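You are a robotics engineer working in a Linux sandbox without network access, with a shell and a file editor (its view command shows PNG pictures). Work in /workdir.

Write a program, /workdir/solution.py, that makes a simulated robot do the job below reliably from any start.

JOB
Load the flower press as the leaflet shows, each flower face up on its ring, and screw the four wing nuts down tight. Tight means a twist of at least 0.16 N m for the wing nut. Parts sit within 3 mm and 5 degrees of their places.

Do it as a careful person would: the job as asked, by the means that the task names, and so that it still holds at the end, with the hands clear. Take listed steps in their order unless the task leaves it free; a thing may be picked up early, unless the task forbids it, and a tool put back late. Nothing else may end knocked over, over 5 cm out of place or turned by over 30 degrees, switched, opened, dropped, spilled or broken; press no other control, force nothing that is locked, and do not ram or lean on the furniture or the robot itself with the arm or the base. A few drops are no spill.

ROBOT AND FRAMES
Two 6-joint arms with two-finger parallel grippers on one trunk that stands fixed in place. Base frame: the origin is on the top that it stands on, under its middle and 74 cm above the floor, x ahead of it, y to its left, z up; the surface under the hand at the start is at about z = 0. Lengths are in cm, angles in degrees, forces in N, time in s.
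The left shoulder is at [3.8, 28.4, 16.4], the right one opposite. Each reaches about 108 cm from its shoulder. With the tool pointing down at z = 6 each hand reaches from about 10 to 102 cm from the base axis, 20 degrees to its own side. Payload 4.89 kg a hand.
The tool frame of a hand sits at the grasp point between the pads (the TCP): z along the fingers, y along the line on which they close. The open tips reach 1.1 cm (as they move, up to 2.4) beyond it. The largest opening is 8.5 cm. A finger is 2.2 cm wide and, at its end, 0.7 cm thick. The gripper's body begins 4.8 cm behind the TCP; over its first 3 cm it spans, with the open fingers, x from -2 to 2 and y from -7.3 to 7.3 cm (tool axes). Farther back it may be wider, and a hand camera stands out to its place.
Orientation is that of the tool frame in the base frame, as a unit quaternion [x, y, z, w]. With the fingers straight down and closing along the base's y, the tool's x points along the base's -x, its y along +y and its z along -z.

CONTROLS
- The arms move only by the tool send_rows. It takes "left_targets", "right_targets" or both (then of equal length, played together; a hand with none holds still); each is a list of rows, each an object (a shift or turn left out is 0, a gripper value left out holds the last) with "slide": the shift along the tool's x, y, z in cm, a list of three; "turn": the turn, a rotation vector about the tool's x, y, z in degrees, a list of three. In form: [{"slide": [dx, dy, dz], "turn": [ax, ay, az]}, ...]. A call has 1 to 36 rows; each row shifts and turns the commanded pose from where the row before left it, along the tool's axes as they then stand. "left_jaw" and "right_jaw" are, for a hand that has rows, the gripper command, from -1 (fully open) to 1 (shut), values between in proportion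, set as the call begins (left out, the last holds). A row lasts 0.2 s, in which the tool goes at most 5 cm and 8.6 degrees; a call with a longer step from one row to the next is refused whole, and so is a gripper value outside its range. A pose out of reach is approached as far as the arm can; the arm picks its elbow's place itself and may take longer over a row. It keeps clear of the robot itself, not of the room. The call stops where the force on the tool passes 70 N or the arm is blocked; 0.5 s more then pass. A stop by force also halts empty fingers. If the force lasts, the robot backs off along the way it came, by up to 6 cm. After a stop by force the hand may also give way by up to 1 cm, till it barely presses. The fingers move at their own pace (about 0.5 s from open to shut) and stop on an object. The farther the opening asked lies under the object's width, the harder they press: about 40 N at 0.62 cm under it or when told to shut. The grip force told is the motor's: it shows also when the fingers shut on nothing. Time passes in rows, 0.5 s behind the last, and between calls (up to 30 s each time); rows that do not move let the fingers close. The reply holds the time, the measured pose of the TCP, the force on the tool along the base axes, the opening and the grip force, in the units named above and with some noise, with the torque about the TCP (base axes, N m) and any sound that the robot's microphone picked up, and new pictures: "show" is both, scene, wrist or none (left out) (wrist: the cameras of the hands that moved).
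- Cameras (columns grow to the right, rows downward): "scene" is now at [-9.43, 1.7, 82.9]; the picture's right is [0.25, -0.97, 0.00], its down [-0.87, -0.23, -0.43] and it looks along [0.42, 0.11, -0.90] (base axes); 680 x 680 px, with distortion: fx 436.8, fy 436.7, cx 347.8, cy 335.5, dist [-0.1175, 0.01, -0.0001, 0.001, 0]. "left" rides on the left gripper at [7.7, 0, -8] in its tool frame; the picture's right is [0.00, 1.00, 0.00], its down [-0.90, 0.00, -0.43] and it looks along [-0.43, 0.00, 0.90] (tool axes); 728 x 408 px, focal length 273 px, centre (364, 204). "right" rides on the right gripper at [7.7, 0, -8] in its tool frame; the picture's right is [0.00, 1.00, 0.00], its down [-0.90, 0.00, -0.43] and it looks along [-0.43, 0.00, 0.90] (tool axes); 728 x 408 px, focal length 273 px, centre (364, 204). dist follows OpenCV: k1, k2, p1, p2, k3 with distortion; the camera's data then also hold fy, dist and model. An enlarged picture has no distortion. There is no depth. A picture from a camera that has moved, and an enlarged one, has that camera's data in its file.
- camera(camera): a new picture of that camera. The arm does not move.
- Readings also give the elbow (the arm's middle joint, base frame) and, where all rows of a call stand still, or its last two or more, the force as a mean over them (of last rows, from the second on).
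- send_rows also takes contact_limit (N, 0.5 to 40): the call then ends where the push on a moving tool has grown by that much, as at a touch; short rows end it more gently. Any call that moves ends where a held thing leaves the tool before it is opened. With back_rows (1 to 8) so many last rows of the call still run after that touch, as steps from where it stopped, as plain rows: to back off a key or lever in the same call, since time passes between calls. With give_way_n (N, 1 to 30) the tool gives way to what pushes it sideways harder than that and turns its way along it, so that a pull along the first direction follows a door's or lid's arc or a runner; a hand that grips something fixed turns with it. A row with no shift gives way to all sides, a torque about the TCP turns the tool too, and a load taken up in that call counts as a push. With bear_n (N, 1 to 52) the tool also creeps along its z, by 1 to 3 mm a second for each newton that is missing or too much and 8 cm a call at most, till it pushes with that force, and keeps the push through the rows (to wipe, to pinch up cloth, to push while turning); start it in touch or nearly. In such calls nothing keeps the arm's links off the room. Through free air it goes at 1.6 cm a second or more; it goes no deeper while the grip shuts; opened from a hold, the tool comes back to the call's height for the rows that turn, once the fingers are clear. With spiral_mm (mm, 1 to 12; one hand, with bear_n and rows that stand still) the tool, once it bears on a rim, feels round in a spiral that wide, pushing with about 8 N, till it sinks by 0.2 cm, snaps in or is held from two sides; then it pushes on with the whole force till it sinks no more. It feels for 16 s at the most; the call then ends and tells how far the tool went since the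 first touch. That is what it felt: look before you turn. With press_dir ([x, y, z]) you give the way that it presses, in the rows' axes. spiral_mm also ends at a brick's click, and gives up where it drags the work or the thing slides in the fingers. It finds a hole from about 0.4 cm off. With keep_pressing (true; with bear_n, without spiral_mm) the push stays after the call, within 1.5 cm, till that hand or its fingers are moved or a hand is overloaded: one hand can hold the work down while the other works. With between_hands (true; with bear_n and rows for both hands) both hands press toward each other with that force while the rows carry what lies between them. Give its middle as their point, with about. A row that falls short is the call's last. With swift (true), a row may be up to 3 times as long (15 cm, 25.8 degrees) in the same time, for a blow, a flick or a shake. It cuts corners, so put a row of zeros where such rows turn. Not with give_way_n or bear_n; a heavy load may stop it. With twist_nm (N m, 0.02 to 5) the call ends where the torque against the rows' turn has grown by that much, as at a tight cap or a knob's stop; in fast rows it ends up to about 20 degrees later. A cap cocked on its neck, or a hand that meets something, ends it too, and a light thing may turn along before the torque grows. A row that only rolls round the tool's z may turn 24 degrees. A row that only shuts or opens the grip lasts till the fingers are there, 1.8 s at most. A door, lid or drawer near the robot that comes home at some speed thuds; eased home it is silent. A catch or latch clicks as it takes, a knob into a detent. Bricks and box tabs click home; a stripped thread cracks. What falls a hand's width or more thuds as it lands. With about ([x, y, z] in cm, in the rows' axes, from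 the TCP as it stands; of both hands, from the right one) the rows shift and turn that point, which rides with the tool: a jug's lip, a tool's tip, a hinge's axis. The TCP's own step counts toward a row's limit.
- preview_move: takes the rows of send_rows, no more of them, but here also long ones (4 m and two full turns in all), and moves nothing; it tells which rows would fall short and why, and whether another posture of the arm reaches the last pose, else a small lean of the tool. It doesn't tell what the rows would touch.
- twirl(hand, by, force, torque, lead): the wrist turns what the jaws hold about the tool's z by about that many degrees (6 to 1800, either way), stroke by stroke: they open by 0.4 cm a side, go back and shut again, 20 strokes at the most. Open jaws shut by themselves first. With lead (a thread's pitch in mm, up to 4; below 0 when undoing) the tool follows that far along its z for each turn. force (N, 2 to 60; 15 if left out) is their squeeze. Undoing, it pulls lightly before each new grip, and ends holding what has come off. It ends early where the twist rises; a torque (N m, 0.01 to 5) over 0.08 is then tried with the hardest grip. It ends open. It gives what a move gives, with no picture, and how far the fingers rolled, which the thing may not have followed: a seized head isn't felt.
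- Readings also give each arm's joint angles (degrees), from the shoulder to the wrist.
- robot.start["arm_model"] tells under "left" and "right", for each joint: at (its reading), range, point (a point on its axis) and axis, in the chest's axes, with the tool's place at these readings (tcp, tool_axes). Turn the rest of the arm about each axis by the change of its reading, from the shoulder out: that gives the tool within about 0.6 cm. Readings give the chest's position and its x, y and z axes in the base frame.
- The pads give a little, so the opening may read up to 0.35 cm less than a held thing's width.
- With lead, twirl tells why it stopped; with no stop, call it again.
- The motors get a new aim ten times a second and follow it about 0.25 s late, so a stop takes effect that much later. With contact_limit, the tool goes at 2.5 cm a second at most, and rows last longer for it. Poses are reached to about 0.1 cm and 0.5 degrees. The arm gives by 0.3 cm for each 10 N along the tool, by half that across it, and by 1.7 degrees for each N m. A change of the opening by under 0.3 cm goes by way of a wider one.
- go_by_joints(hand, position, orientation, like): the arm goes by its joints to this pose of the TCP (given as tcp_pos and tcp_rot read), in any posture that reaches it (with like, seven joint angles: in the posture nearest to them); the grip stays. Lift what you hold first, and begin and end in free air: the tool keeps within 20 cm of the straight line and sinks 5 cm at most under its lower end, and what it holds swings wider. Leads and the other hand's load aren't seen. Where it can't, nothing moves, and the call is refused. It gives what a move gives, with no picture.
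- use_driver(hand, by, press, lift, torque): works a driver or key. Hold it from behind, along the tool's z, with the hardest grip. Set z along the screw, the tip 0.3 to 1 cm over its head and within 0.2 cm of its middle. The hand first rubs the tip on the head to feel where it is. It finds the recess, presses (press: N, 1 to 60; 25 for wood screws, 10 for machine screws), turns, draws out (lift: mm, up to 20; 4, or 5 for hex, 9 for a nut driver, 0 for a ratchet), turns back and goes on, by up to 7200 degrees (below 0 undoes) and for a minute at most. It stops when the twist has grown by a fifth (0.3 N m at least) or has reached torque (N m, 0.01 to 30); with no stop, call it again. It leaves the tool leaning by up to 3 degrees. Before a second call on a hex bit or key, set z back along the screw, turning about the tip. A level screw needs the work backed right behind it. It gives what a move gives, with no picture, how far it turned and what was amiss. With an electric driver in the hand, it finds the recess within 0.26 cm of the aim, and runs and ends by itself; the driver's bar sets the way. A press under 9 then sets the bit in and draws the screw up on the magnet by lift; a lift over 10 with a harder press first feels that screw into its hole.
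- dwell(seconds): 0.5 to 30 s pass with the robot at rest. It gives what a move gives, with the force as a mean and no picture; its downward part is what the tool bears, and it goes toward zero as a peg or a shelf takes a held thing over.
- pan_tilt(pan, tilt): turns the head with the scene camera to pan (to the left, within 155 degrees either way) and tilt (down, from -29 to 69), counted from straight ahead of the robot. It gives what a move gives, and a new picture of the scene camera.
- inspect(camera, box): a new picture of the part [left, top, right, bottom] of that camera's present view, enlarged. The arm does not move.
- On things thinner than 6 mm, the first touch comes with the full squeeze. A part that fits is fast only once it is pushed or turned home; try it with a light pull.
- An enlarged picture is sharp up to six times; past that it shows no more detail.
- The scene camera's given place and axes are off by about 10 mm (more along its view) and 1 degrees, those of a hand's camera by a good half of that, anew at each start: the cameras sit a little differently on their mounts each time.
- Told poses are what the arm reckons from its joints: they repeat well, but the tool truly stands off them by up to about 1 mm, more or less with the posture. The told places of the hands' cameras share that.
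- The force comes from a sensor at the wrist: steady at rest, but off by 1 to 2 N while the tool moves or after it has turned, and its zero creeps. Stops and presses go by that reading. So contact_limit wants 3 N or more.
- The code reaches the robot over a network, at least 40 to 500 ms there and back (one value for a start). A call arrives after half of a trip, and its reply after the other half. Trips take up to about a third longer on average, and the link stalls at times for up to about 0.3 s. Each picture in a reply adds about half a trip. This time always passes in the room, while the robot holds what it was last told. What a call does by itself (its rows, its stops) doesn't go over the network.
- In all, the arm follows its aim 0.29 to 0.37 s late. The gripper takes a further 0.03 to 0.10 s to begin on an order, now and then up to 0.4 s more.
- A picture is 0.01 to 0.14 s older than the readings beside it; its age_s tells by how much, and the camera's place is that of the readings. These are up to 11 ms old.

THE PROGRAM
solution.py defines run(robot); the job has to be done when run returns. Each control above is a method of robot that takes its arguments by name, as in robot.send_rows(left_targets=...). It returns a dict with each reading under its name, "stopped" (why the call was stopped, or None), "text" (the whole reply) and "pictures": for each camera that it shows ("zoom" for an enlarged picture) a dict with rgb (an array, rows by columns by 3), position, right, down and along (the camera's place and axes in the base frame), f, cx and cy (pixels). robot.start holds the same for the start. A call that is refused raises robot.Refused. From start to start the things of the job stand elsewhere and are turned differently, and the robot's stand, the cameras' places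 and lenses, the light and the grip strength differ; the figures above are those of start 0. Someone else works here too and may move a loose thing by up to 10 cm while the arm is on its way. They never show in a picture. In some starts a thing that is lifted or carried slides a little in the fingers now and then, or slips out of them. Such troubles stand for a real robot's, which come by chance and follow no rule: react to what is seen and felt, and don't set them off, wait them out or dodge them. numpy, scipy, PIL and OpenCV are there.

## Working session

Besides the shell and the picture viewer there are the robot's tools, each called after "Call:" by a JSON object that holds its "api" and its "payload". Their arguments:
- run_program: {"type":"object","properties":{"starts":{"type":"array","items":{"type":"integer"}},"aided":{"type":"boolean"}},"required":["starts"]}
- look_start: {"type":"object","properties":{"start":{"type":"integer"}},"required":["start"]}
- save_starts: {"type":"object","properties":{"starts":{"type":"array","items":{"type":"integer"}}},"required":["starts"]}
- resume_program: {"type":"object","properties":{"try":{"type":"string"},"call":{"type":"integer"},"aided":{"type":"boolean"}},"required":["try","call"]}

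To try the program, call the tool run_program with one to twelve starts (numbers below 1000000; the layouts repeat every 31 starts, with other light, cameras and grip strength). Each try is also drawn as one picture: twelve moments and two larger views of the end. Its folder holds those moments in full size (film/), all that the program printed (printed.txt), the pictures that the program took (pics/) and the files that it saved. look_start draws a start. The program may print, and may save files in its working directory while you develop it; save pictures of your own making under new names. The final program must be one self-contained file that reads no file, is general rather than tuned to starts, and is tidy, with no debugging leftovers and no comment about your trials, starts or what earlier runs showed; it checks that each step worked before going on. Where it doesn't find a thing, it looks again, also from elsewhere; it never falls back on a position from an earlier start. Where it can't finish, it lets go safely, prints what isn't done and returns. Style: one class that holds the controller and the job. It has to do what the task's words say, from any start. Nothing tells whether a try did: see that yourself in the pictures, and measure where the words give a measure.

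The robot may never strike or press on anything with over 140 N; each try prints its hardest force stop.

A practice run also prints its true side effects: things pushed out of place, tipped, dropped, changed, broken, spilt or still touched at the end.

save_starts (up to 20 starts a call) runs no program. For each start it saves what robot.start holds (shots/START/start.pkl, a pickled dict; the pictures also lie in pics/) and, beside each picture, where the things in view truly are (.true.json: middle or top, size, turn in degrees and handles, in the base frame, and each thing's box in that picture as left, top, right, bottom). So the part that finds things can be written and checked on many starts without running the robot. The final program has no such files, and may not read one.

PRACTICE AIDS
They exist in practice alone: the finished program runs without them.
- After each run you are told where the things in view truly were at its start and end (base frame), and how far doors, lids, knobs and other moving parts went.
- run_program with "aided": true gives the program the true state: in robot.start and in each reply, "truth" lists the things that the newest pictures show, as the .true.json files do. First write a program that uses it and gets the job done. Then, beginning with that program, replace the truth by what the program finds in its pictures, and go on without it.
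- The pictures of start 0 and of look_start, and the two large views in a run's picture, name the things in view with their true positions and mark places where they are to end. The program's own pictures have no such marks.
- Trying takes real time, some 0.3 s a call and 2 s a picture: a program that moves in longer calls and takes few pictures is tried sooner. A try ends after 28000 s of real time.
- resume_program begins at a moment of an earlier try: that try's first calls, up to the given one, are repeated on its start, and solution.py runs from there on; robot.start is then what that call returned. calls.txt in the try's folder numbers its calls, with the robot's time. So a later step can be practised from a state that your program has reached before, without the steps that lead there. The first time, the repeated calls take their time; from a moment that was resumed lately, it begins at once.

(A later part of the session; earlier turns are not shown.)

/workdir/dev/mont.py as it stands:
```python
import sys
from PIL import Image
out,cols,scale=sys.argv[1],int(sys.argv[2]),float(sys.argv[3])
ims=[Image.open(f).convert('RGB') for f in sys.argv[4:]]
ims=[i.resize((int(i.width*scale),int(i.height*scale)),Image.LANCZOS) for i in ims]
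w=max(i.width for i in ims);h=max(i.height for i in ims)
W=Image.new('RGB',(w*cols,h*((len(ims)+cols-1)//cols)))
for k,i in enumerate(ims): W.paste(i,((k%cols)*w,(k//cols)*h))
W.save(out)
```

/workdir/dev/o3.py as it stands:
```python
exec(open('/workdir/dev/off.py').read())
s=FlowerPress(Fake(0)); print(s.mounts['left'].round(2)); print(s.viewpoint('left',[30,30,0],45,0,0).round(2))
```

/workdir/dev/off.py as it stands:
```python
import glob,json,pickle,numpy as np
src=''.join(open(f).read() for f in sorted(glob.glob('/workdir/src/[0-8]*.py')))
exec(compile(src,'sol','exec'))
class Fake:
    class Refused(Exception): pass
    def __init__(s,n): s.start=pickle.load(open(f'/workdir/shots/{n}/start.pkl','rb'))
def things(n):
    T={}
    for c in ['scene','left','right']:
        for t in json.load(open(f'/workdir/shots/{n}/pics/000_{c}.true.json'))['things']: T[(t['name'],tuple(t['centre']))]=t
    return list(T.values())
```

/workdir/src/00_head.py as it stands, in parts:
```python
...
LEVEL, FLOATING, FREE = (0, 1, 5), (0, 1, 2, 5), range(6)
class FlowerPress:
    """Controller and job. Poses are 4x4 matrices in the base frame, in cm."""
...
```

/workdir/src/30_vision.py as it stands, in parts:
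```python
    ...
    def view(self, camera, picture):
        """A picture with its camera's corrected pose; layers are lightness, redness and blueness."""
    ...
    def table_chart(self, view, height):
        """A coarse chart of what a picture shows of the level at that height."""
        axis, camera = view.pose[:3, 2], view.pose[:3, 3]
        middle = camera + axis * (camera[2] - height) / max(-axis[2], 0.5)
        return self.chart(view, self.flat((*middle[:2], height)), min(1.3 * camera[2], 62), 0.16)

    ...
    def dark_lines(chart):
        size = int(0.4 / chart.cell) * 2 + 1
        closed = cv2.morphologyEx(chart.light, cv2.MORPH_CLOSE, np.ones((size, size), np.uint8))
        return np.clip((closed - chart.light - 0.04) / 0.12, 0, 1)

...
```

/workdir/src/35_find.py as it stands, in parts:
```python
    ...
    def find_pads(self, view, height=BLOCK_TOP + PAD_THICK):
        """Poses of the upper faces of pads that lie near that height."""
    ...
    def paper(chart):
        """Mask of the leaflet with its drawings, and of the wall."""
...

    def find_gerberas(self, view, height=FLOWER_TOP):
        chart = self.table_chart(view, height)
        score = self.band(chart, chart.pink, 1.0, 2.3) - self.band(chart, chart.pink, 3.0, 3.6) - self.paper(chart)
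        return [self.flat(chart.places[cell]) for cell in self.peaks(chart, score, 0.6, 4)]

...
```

```bash
cd /workdir; cat >> dev/off.py <<'EOF'
from PIL import Image
def load(path):
    j=json.load(open(path[:-4]+'.json')); j['rgb']=np.array(Image.open(path).convert('RGB')); return j
def replay(run):
    """FlowerPress on a finished run's start pictures."""
    n=int(run.rstrip('/').split('start')[-1]); f=Fake(n if n<16 else 0)
    f.start['pictures']={c:load(f'{run}/pics/000_{c}.png') for c in('scene','left','right')}
    return FlowerPress(f)
EOF
cat > dev/o4.py <<'EOF'
exec(open('/workdir/dev/off.py').read())
import sys,time
for run in sys.argv[1:]:
    s=replay(run); print(run)
    for f in sorted(glob.glob(run+'/pics/*.png'))[3:]:
        cam=f.split('_')[-1][:-4]; pic=load(f)
        if cam=='zoom': continue
        v=s.view(cam,pic); t=time.time(); o=[]
        for n in ('pads','boards','bases','daisies','gerberas','washers','nuts'):
            r=getattr(s,'find_'+n)(v)
            if r: o.append(n+' '+''.join(f"({p[0,3]:.0f},{p[1,3]:.0f})" for p in r))
        print(' ',cam,' '.join(o),f'{time.time()-t:.1f}s')
EOF
python3 dev/o4.py runs/011_start{5,7,11,12}; python3 dev/mont.py pics/m0.png 2 1 $(ls runs/011_start5/pics/*.png | tail -n +4 | head -6)
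```

```text
runs/011_start5
  right boards (33,-13) bases (32,3) daisies (47,-8)(47,-1)(47,6)(47,13) washers (40,-32)(30,-31)(35,-32)(45,-32) nuts (13,-17)(20,0)(37,-46)(43,-38) 2.9s
  left bases (31,4) daisies (47,-1)(47,-8)(47,6)(47,13) gerberas (47,-16) nuts (12,-17)(19,-0) 2.9s
  left bases (31,4) daisies (47,-8)(47,-1) gerberas (47,-16) nuts (12,-17)(19,-0) 2.9s
  right boards (33,-13) bases (32,3) daisies (47,-7)(47,-0)(47,7)(47,14) washers (44,-32)(39,-32) nuts (13,-16)(20,1)(36,-45)(43,-39) 3.0s
  right pads (17,22) boards (33,-13) daisies (47,-8)(47,-1)(47,7) gerberas (46,-15) nuts (12,-17)(20,1)(36,-46) 2.6s
  right boards (33,-13) bases (32,3) daisies (47,-8)(47,-1)(47,13)(47,6) washers (35,-32)(40,-32)(30,-31)(45,-32) nuts (13,-17)(20,0)(37,-46)(44,-38) 2.9s
  scene bases (30,4) gerberas (46,-15) nuts (11,-16)(19,1)(36,-44)(43,-38) 3.0s
runs/011_start7
  right boards (23,-7) bases (31,12) daisies (46,17)(46,10)(47,3)(45,24) gerberas (48,-5) washers (28,-29)(33,-26)(37,-23)(24,-31) nuts (16,-27)(33,-30)(39,-6)(46,-23) 2.7s
  left pads (24,53)(26,31)(51,40) bases (30,13) daisies (44,25)(45,18)(46,4)(45,11) gerberas (47,-4) nuts (38,-4) 3.1s
  left pads (26,31)(24,53)(51,40) bases (30,13) daisies (45,18)(44,25)(46,4)(45,11) gerberas (47,-4) nuts (33,106)(38,-4) 3.0s
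  right pads (27,30)(25,52)(52,39) boards (23,-7) bases (31,13) daisies (45,25)(45,17)(46,10)(47,3) gerberas (48,-4) nuts (16,-26)(33,-31)(39,-5)(46,-22) 3.0s
  right pads (27,30) boards (23,-7) bases (30,12) daisies (45,24)(47,3)(46,10) gerberas (47,-5) washers (37,-23)(32,-26)(28,-28)(24,-31) nuts (15,-26)(33,-30)(39,-6) 3.2s
  right boards (23,-7) bases (31,12) daisies (45,24)(45,17)(46,10)(47,3) gerberas (48,-5) washers (28,-28)(32,-26)(24,-31)(37,-23) nuts (16,-27)(33,-30)(39,-6) 3.0s
  scene bases (31,12) gerberas (49,-6) nuts (16,-28)(35,-32)(41,-7)(48,-25) 3.0s
runs/011_start11
  right boards (30,-36) bases (30,-18) daisies (46,-16)(46,-9)(46,-23)(46,-30) washers (26,-56)(31,-56)(41,-56)(36,-56) nuts (17,-30)(21,-49)(34,-26)(43,-49)(54,-55) 3.1s
  left pads (24,-1)(16,20)(47,9) bases (31,-17) daisies (47,-14)(47,-29)(47,-21)(46,-7) washers (24,-12) nuts (18,-29) 2.8s
  left pads (16,20)(24,-1) bases (31,-17) nuts (18,-29) 2.1s
  right boards (31,-35) bases (31,-17) daisies (46,-8)(46,-22)(46,-29)(46,-15) washers (41,-56) nuts (17,-29)(21,-48)(31,-53)(43,-48) 2.4s
  right boards (30,-36) nuts (17,-30)(21,-48)(43,-48) 2.3s
  right boards (30,-36) bases (31,-18) daisies (46,-16)(46,-9)(46,-23) washers (36,-56)(31,-56)(41,-56)(26,-56) nuts (17,-30)(21,-49)(43,-49)(54,-55) 2.9s
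  scene bases (31,-17) gerberas (49,-36) nuts (18,-29)(45,-48)(57,-54) 2.9s
runs/011_start12
  right boards (32,-19) bases (31,1) daisies (47,12)(47,-9)(47,-2)(47,5) washers (38,-36) nuts (11,-9)(46,-28)(55,-42) 2.8s
  left bases (31,2) daisies (47,-8)(47,-1)(47,6) gerberas (47,-16) nuts (8,-21)(10,-8) 2.6s
  left bases (31,2) nuts (8,-21)(10,-7) 2.7s
  right pads (19,17) bases (31,2) daisies (46,-9)(46,-2)(46,5) gerberas (46,-17) nuts (7,-22)(10,-8) 2.9s
  right nuts (8,-22)(10,-8) 2.6s
  right boards (32,-19) bases (31,1) daisies (47,5)(47,-2)(47,12)(46,-9) washers (38,-36) nuts (11,-9)(46,-29)(55,-42) 2.6s
  scene boards (31,-17) bases (29,3) gerberas (45,-15) nuts (6,-20)(9,-7)(44,-26)(53,-39) 2.7s
```

View /workdir/pics/m0.png

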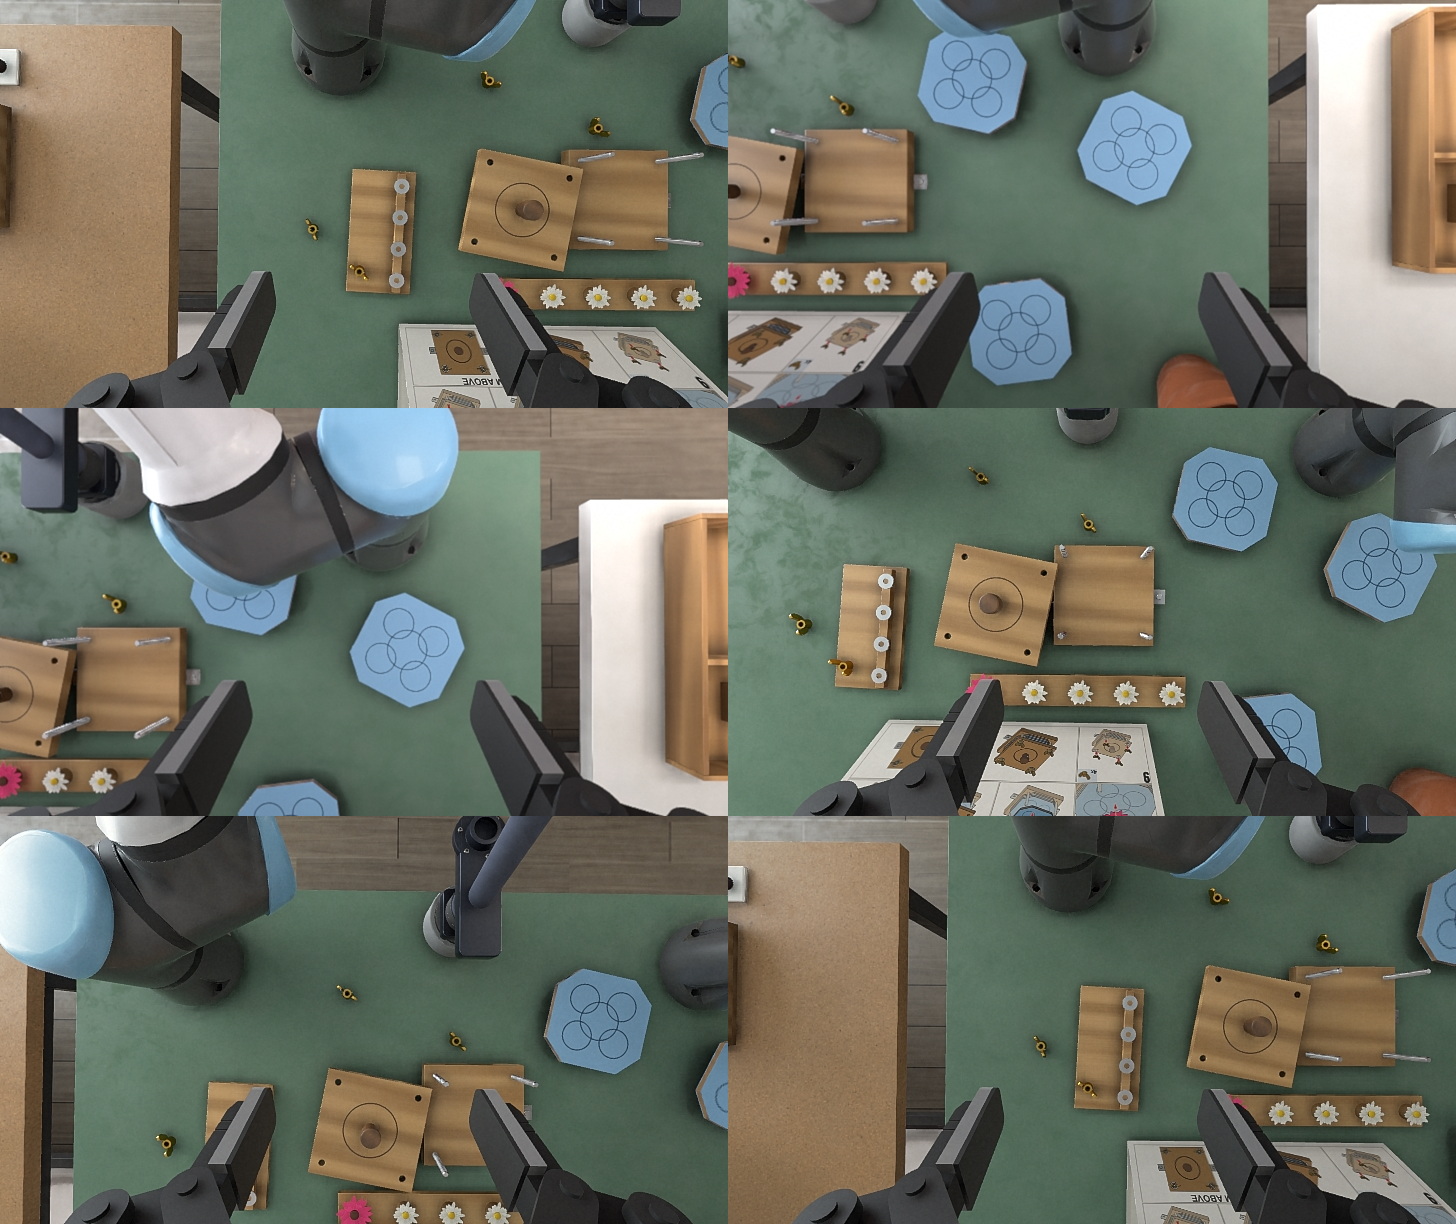

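```bash
cd /workdir; cat > dev/o5.py <<'EOF'
exec(open('/workdir/dev/off.py').read())
for run in ('runs/011_start5','runs/011_start12'):
    s=replay(run); F=sorted(glob.glob(run+'/pics/*.png'))[3:]; print(s.casts)
    v=s.view('left',load(F[1]))
    o=s.fit
    def fit(*a,**k):
        r=o(*a,**k); r2=o(*a,free=FLOATING); print(a[2][:2,3].round(1),round(r[1],2),round(r2[1],2),r2[0][:3,3].round(2)); return r
    s.fit=fit; s.find_pads(v)
    c=s.table_chart(v,3.2); L=s.dark_lines(c)
    im=np.dstack([L*255,c.blue*120,c.green*100]).astype(np.uint8)
    v=s.view('right',load(F[0])); c=s.table_chart(v,2)
    im2=np.dstack([c.wood*200+c.brown*55,c.green*100+c.grey*255,c.grey*255+s.paper(c)*0]).astype(np.uint8)
    Image.fromarray(np.hstack([im[150:550],im2[150:550]])).save(f'/tmp/{run[-1]}.png')
EOF
python3 dev/o5.py; python3 dev/mont.py pics/m0.png 1 1 /tmp/5.png /tmp/2.png $(ls runs/011_start12/pics/*.png | tail -n +4 | head -1)
```

```text
{'scene': array([-0.03312711,  0.01781121]), 'left': array([0.01904245, 0.01867548]), 'right': array([-0.02318243, -0.00650867])}
[15.4 21.3] 0.38 0.99 [15.74 21.63  4.  ]
[54.1 28.5] 0.29 0.98 [53.57 28.8   4.35]
[25.8 46.2] 0.3 0.99 [26.08 45.99  4.34]
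{'scene': array([-0.0320063 ,  0.01964584]), 'left': array([-0.00245265, -0.00653419]), 'right': array([-0.01428799, -0.00680098])}
[18.7 17.8] 0.37 1.0 [18.96 18.24  4.05]
[29.5 43.4] 0.3 0.99 [29.5  43.21  4.29]
[48.7 29.8] 0.29 0.99 [48.31 30.04  4.35]
```

View /workdir/pics/m0.png

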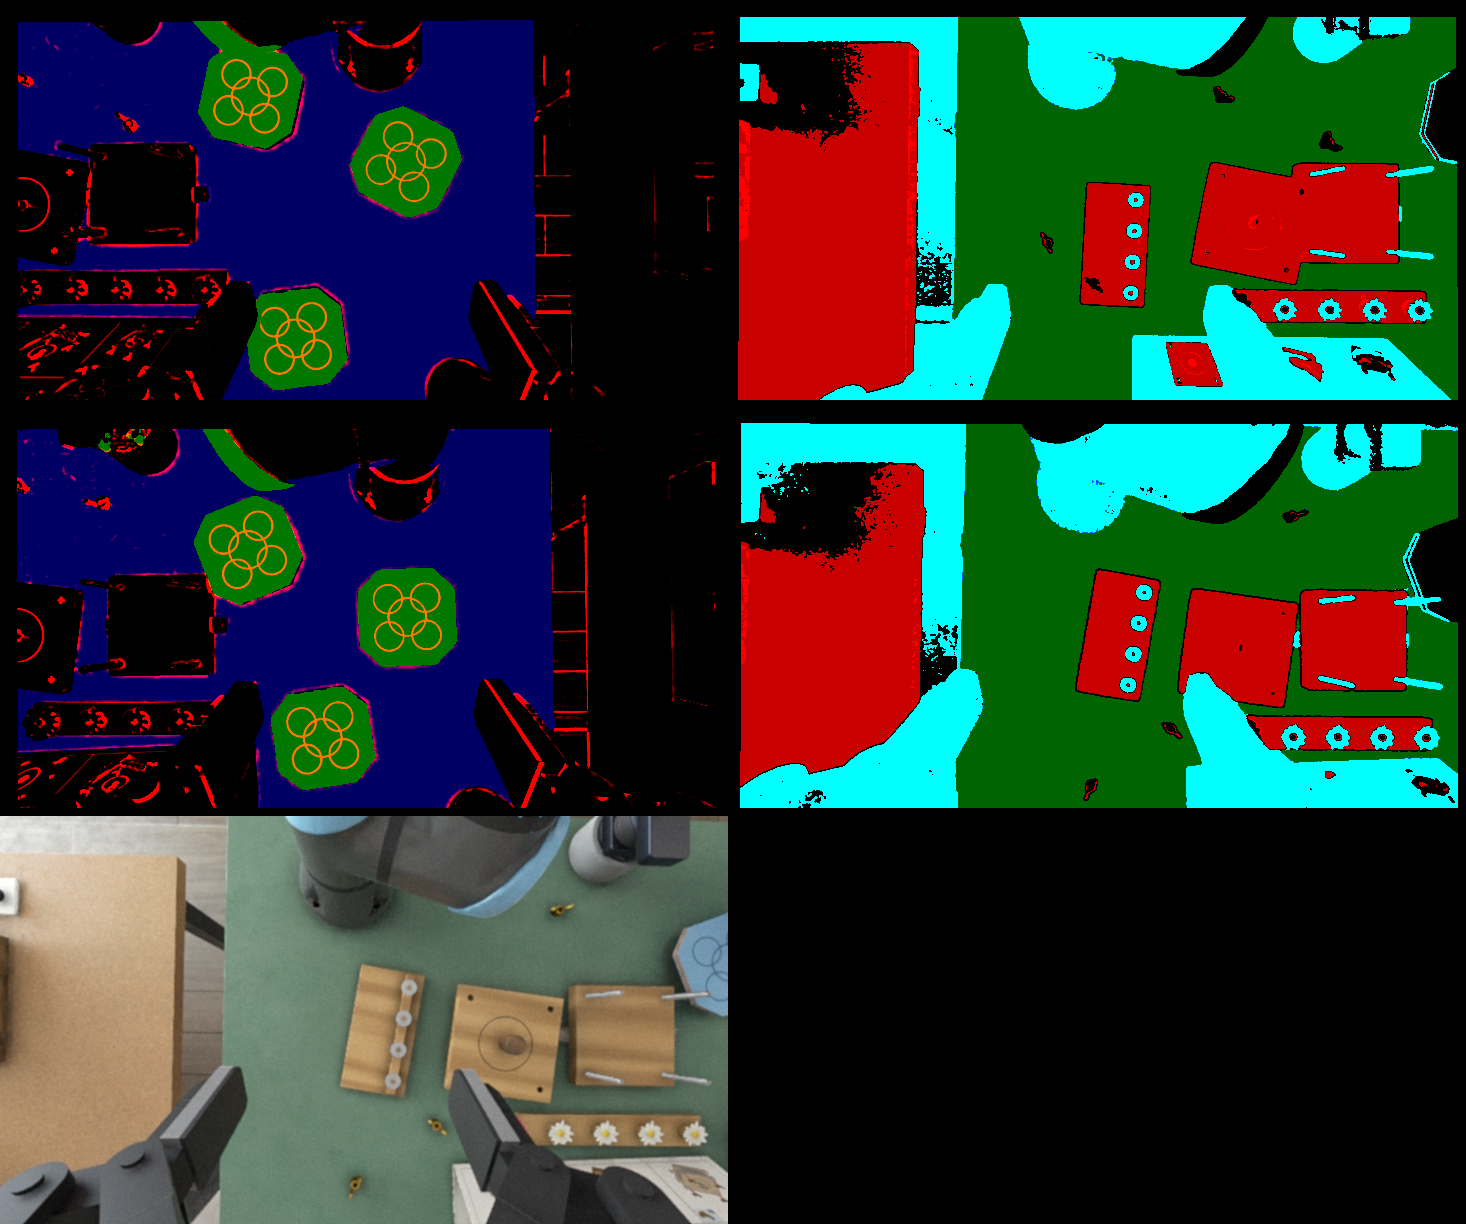

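```bash
cd /workdir; ls; ls src dev runs; wc -l src/*.py
```

```text
dev
pics
runs
shots
solution.py
src
start0
dev:
e1.py
e2.py
e3.py
e4.py
e5.py
e6.py
hooks.py
lib.py
m1.py
m2.py
m3.py
mk.sh
mont.py
o1.py
o2.py
o3.py
o4.py
o5.py
off.py
vis.py

runs:
002_start4
003_start0
004_start0
005_start0
006_start1
007_start0
008_start0
009_start0
010_start0
011_start11
011_start12
011_start5
011_start7

src:
00_head.py
10_geom.py
15_clear.py
20_motion.py
30_vision.py
35_find.py
50_pads.py
   51 src/00_head.py
  128 src/10_geom.py
  105 src/15_clear.py
   79 src/20_motion.py
  216 src/30_vision.py
   85 src/35_find.py
   14 src/50_pads.py
  678 total
```

```bash
cd /workdir; cat src/00_head.py src/10_geom.py src/15_clear.py
```

```text
"""Loads the flower press: pad, daisies, pad, gerbera, pad, top board, washers, wing nuts."""
from functools import partial
from itertools import product
from types import SimpleNamespace

import cv2
import numpy as np
from scipy import ndimage
from scipy.optimize import least_squares
from scipy.spatial.transform import Rotation

UP = np.array([0.0, 0.0, 1.0])
ORIGIN = (0.0, 0.0, 0.0)
OTHER = {"left": "right", "right": "left"}
CORNERS = ((1, 1), (1, -1), (-1, -1), (-1, 1))

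# Sizes of the parts, in cm.
BASE_HALF, BASE_TOP = 8.0, 1.8
BOLT_OFFSET, BOLT_TOP, BOLT_TIP_RADIUS = 6.2, 7.7, 0.3
BLOCK_HALF, BLOCK_TOP = 4.5, 2.5
PAD_HALF, PAD_SIDE_HALF, PAD_THICK = 7.4, 4.2, 0.7
RING_OFFSET, RING_RADIUS, MIDDLE_RING_RADIUS = 2.9, 2.232, 2.94
BOARD_HALF, BOARD_THICK, BOARD_RING_RADIUS = 8.0, 1.2, 4.09
FLOWER_TOP = 2.5
WASHER_TOP = 2.0
BOSS_HEIGHT = 1.0

# Colours are log(red / green) and log(blue / green).
TABLE_COLOUR = (-0.21, -0.16)
LIGHT = (1, 0, 0)
# Which of x, y, z and the turns about them a fit may change.
LEVEL, FLOATING, FREE = (0, 1, 5), (0, 1, 2, 5), range(6)


class FlowerPress:
    """Controller and job. Poses are 4x4 matrices in the base frame, in cm."""

    def __init__(self, robot):
        self.robot = robot
        self.now = dict(robot.start)
        self.arms = {hand: self.read_arm(hand) for hand in ("left", "right")}
        self.obstacles = {}
        self.load = {hand: np.zeros((0, 4)) for hand in self.arms}
        pictures = robot.start["pictures"]
        self.mounts = {hand: np.linalg.inv(self.pose(hand)) @ self.told_pose(pictures[hand]) for hand in self.arms}
        self.corrections = {camera: np.eye(4) for camera in pictures}
        self.casts = {camera: np.zeros(2) for camera in pictures}
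        for camera, picture in pictures.items():
            self.balance_colours(camera, picture)
        self.models = self.make_models()

    # ------------------------------------------------------------ geometry

    @staticmethod
    def frame(position=(0, 0, 0), rotation=None):
        pose = np.eye(4)
        pose[:3, 3] = position
        if rotation is not None:
            pose[:3, :3] = rotation
        return pose

    @staticmethod
    def spin(axis, degrees):
        return cv2.Rodrigues(np.asarray(axis, float) * np.radians(degrees))[0]

    @staticmethod
    def apply(pose, points):
        return np.asarray(points, float) @ pose[:3, :3].T + pose[:3, 3]

    @staticmethod
    def wrap(angle, period=360.0):
        return (angle + period / 2) % period - period / 2

    @staticmethod
    def yaw_of(pose):
        return np.degrees(np.arctan2(pose[1, 0], pose[0, 0]))

    @staticmethod
    def angle_about(axis, start, end):
        start, end = start - axis * (axis @ start), end - axis * (axis @ end)
        return np.degrees(np.arctan2(axis @ np.cross(start, end), start @ end))

    @staticmethod
    def gap(start, end):
        """Distance and angle from one pose to another."""
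        turn = Rotation.from_matrix(start[:3, :3].T @ end[:3, :3]).magnitude()
        return np.linalg.norm(end[:3, 3] - start[:3, 3]), np.degrees(turn)

    def flat(self, position, yaw=0.0):
        return self.frame(position, self.spin(UP, yaw))

    def shifted(self, pose, shift):
        return self.frame(shift) @ pose

    def pointing_down(self, position, yaw=0.0, lean=0.0):
        """Tool pose with the fingers down; the camera looks toward yaw, more so with lean."""
        return self.frame(position, self.spin(UP, yaw) @ self.spin((0, 1, 0), 180 - lean))

    def between(self, start, end, share):
        turn = Rotation.from_matrix(start[:3, :3].T @ end[:3, :3]).as_rotvec()
        return self.frame(start[:3, 3] + share * (end[:3, 3] - start[:3, 3]),
                          start[:3, :3] @ cv2.Rodrigues(turn * share)[0])

    @staticmethod
    def tip_reach(opening):
        """How far the finger tips stand beyond the TCP."""
        return 2.4 - 0.93 * (5.715 - np.sqrt(5.715 ** 2 - (opening / 2 - 0.5) ** 2))

    # ---------------------------------------------------------- kinematics

    def read_arm(self, hand):
        model = self.robot.start["arm_model"][hand]
        real = [i for i, axis in enumerate(model["axis"]) if any(axis)]
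        chest = self.frame(self.now["chest position"], np.array(self.now["chest axes"]).T)
        axes = np.array(model["axis"])[real] @ chest[:3, :3].T
        axes /= np.linalg.norm(axes, axis=1, keepdims=True)
        points = self.apply(chest, np.array(model["point"])[real])
        tool_axes = Rotation.from_matrix(np.array(model["tool_axes"]).T).as_matrix()
        tool = chest @ self.frame(model["tcp"], tool_axes)
        wrist = points[5] + axes[5] * (axes[5] @ (points[4] - points[5]))
        elbow_cap = points[2] + axes[1] * (axes[1] @ (points[1] - points[2]))
        outward = (points[4] - points[3]) / np.linalg.norm(points[4] - points[3])
        onward = (wrist - points[4]) / np.linalg.norm(wrist - points[4])
        links = [(0, points[0], points[1] + 0.1 * (points[1] - points[0]), 6.5),
                 (1, points[1], elbow_cap, 6.0), (2, points[2], points[3], 4.5),
                 (3, points[3] - 4 * outward, points[4], 4.2), (4, points[4] - 4 * onward, wrist, 4.2),
                 (5, wrist - 4 * tool[:3, 2], tool[:3, 3] - 11.5 * tool[:3, 2], 4.0)]
        return SimpleNamespace(real=real, at=np.array(model["at"])[real], axes=axes, points=points, tool=tool,
                               limits=np.array(model["range"])[real], wrist=wrist, links=links)

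    def joints(self, hand):
        return np.array(self.now[hand + "_joint angles"], float)[self.arms[hand].real]

    def link_moves(self, hand, joints):
        arm, move, moves = self.arms[hand], np.eye(4), []
        for axis, point, turn in zip(arm.axes, arm.points, joints - arm.at):
            rotation = self.spin(axis, turn)
            move = move @ self.frame(point - rotation @ point, rotation)
            moves.append(move)
        return moves

    def forward(self, hand, joints):
        return self.link_moves(hand, joints)[-1] @ self.arms[hand].tool

    def inverse(self, hand, pose):
        """Joint angles for a tool pose in the elbow-up posture, or None where there are none."""
        arm = self.arms[hand]
        foot, normal = arm.points[0], arm.axes[1]
        move = pose @ np.linalg.inv(arm.tool)
        wrist = self.apply(move, arm.wrist) - foot
        offset, radius = (arm.wrist - foot) @ normal, np.hypot(*wrist[:2])
        if radius < abs(offset) + 2.5:
            return None
        pan = self.angle_about(UP, normal, wrist) + np.degrees(np.arccos(offset / radius))
        rotation = self.spin(UP, -pan) @ move[:3, :3]
        roll_axis = rotation @ arm.axes[5]
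        if abs(roll_axis @ normal) > 0.96:
            return None
        pitch = self.angle_about(normal, np.cross(normal, arm.axes[5]), np.cross(normal, roll_axis))
        pitched = self.spin(normal, pitch)
        swing = self.angle_about(pitched @ arm.axes[4], pitched @ arm.axes[5], roll_axis)
        swung = pitched @ self.spin(arm.axes[4], swing)
        roll = self.angle_about(roll_axis, swung @ arm.tool[:3, 0], rotation @ arm.tool[:3, 0])
        end = foot + self.spin(UP, -pan) @ wrist + pitched @ (arm.points[3] - arm.wrist)
        upper, fore, span = (v - normal * (v @ normal) for v in (
            arm.points[2] - arm.points[1], arm.points[3] - arm.points[2], end - arm.points[1]))
        cosine = (span @ span - upper @ upper - fore @ fore) / (2 * np.linalg.norm(upper) * np.linalg.norm(fore))
        if abs(cosine) > 0.97:
            return None
        bent = self.angle_about(normal, upper, fore)
        bend = np.sign(bent) * np.degrees(np.arccos(cosine)) - bent
        lift = self.angle_about(normal, upper + self.spin(normal, bend) @ fore, span)
        turns = np.array([pan * arm.axes[0][2], lift, bend * np.sign(arm.axes[2] @ normal),
                          (pitch - lift - bend) * np.sign(arm.axes[3] @ normal), swing, roll])
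        middle = arm.limits.mean(axis=1)
        joints = middle + self.wrap(arm.at + turns - middle)
        inside = (joints > arm.limits[:, 0] + 4) & (joints < arm.limits[:, 1] - 4)
        return joints if inside.all() else None

    # ----------------------------------------------------------- clearance

    def add_obstacle(self, name, pose, half_x, half_y, top):
        """Notes a box that stands on the table under pose."""
        middle = self.flat((pose[0, 3], pose[1, 3], top / 2), self.yaw_of(pose))
        self.obstacles[name] = (np.linalg.inv(middle), np.array([half_x, half_y, top / 2]))

    def spheres(self, hand, joints, opening):
        """Rows of x, y, z, radius that cover the upper arm, the rest of the arm, and the hand with its load."""
        arm, moves, parts = self.arms[hand], self.link_moves(hand, joints), []
        for link, start, end, radius in arm.links:
            points = np.linspace(start, end, int(np.linalg.norm(end - start) / 3) + 2)
            parts.append(np.c_[self.apply(moves[link], points), np.full(len(points), radius)])
        half = opening / 2
        tool = [(0, 0, -7.5, 2.8), (7.7, 0, -8.5, 2.4), (5, 0, -10.5, 2.0)]
        for side in (-1, 1):
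            tool += [(0, side * (4.5 + opening / 10), -6.5, 2.0), (0, side * (half + 1.2), -3.0, 1.5),
                     (0, side * (half + 0.3), self.tip_reach(opening) - 1.2, 1.1)]
        tool = np.vstack([tool, self.load[hand]])
        tool[:, :3] = self.apply(moves[-1] @ arm.tool, tool[:, :3])
        return np.vstack(parts[:2]), np.vstack(parts[2:]), tool

    @staticmethod
    def sphere_gap(first, second):
        distance = np.linalg.norm(first[:, None, :3] - second[None, :, :3], axis=2)
        return (distance - first[:, None, 3] - second[None, :, 3]).min()

    def clearance(self, hand, poses, opening=None, ignore=(), give_up=-np.inf):
        """Least gap between the arm and all else over a run of poses; -inf if it can't follow them."""
        opening = self.width(hand) if opening is None else opening
        other = OTHER[hand]
        others = np.vstack(self.spheres(other, self.joints(other), self.width(other)))
        posts = np.array([(*foot[:2], z, radius) for foot, radius, top in (
            (self.arms[hand].points[0], 7.0, 18), (self.arms[other].points[0], 7.0, 18), ((0, 0), 5.0, 80))
            for z in range(2, top, 4)])
        least, last = np.inf, None
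        for pose in poses:
            joints = self.inverse(hand, pose)
            if joints is None or (last is not None and np.abs(joints - last).max() > 45):
                return -np.inf
            last = joints
            upper, arm, tool = self.spheres(hand, joints, opening)
            moving = np.vstack([arm, tool])
            far_end = np.vstack([arm[-12:], tool])
            least = min(least, self.sphere_gap(np.vstack([upper, moving]), others) - 1.5,
                        self.sphere_gap(far_end, np.vstack([posts, upper])) - 1.0,
                        self.sphere_gap(np.vstack([upper, arm]), posts[posts[:, 3] < 6]) - 1.0)
            if "table" not in ignore:
                least = min(least, (moving[:, 2] - moving[:, 3]).min())
            for name, (into, half) in self.obstacles.items():
                if name not in ignore:
                    out = np.abs(self.apply(into, moving[:, :3])) - half
                    distance = np.linalg.norm(np.maximum(out, 0), axis=1) + np.minimum(out.max(axis=1), 0)
                    least = min(least, (distance - moving[:, 3]).min())
            if least <= give_up:
                break
        return least

    def line(self, *poses):
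        """Poses at short steps along straight lines through the given ones."""
        steps = [poses[0]]
        for start, end in zip(poses, poses[1:]):
            distance, angle = self.gap(start, end)
            count = int(max(distance / 3, angle / 7)) + 1
            steps += [self.between(start, end, (i + 1) / count) for i in range(count)]
        return steps

    def sweep(self, hand, start, end):
        """Poses on the way that turns all joints evenly from one pose to another."""
        first, last = self.inverse(hand, start), self.inverse(hand, end)
        if first is None or last is None:
            return [start, end]
        count = int(max(np.abs(last - first).max() / 6, self.gap(start, end)[0] / 3.5)) + 1
        errors = [np.linalg.inv(self.forward(hand, joints)) @ pose for joints, pose in ((first, start), (last, end))]
        return [self.forward(hand, first + share * (last - first)) @ self.between(*errors, share)
                for share in np.linspace(0, 1, count + 1)]

    def detours(self, hand, start, goal):
        """Runs of poses from start to goal, from the most direct to the highest and widest."""
        foot = self.arms[hand].points[0]
        for wide, height in sorted(product((0, 10, 20), (0, 14, 20, 27, 36)), key=sum):
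            first, last = (self.shifted(pose, UP * max(0, height - pose[2, 3])) for pose in (start, goal))
            for way in (self.line, partial(self.sweep, hand)):
                middle = way(first, last)
                if wide:
                    halfway = middle[len(middle) // 2]
                    outward = (halfway[:3, 3] - foot) * (1, 1, 0)
                    halfway = self.shifted(halfway, outward * wide / np.linalg.norm(outward))
                    middle = way(first, halfway) + way(halfway, last)[1:]
                yield self.line(start, first)[:-1] + middle + self.line(last, goal)[1:]

    def route(self, hand, start, goal, opening=None):
        """A clear run of poses from start to goal, or None."""
        ends = self.clearance(hand, [start], opening), self.clearance(hand, [goal], opening)
        if not np.isfinite(ends).all():
            return None
        ample, least, best = min(1.5, min(ends) - 0.2), min(0.2, min(ends) - 0.3), None
        for poses in self.detours(hand, start, goal):
            room = self.clearance(hand, poses, opening, give_up=least)
            if room >= ample:
                return poses
            if room > least:
                least, best = room, poses
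        return best
```

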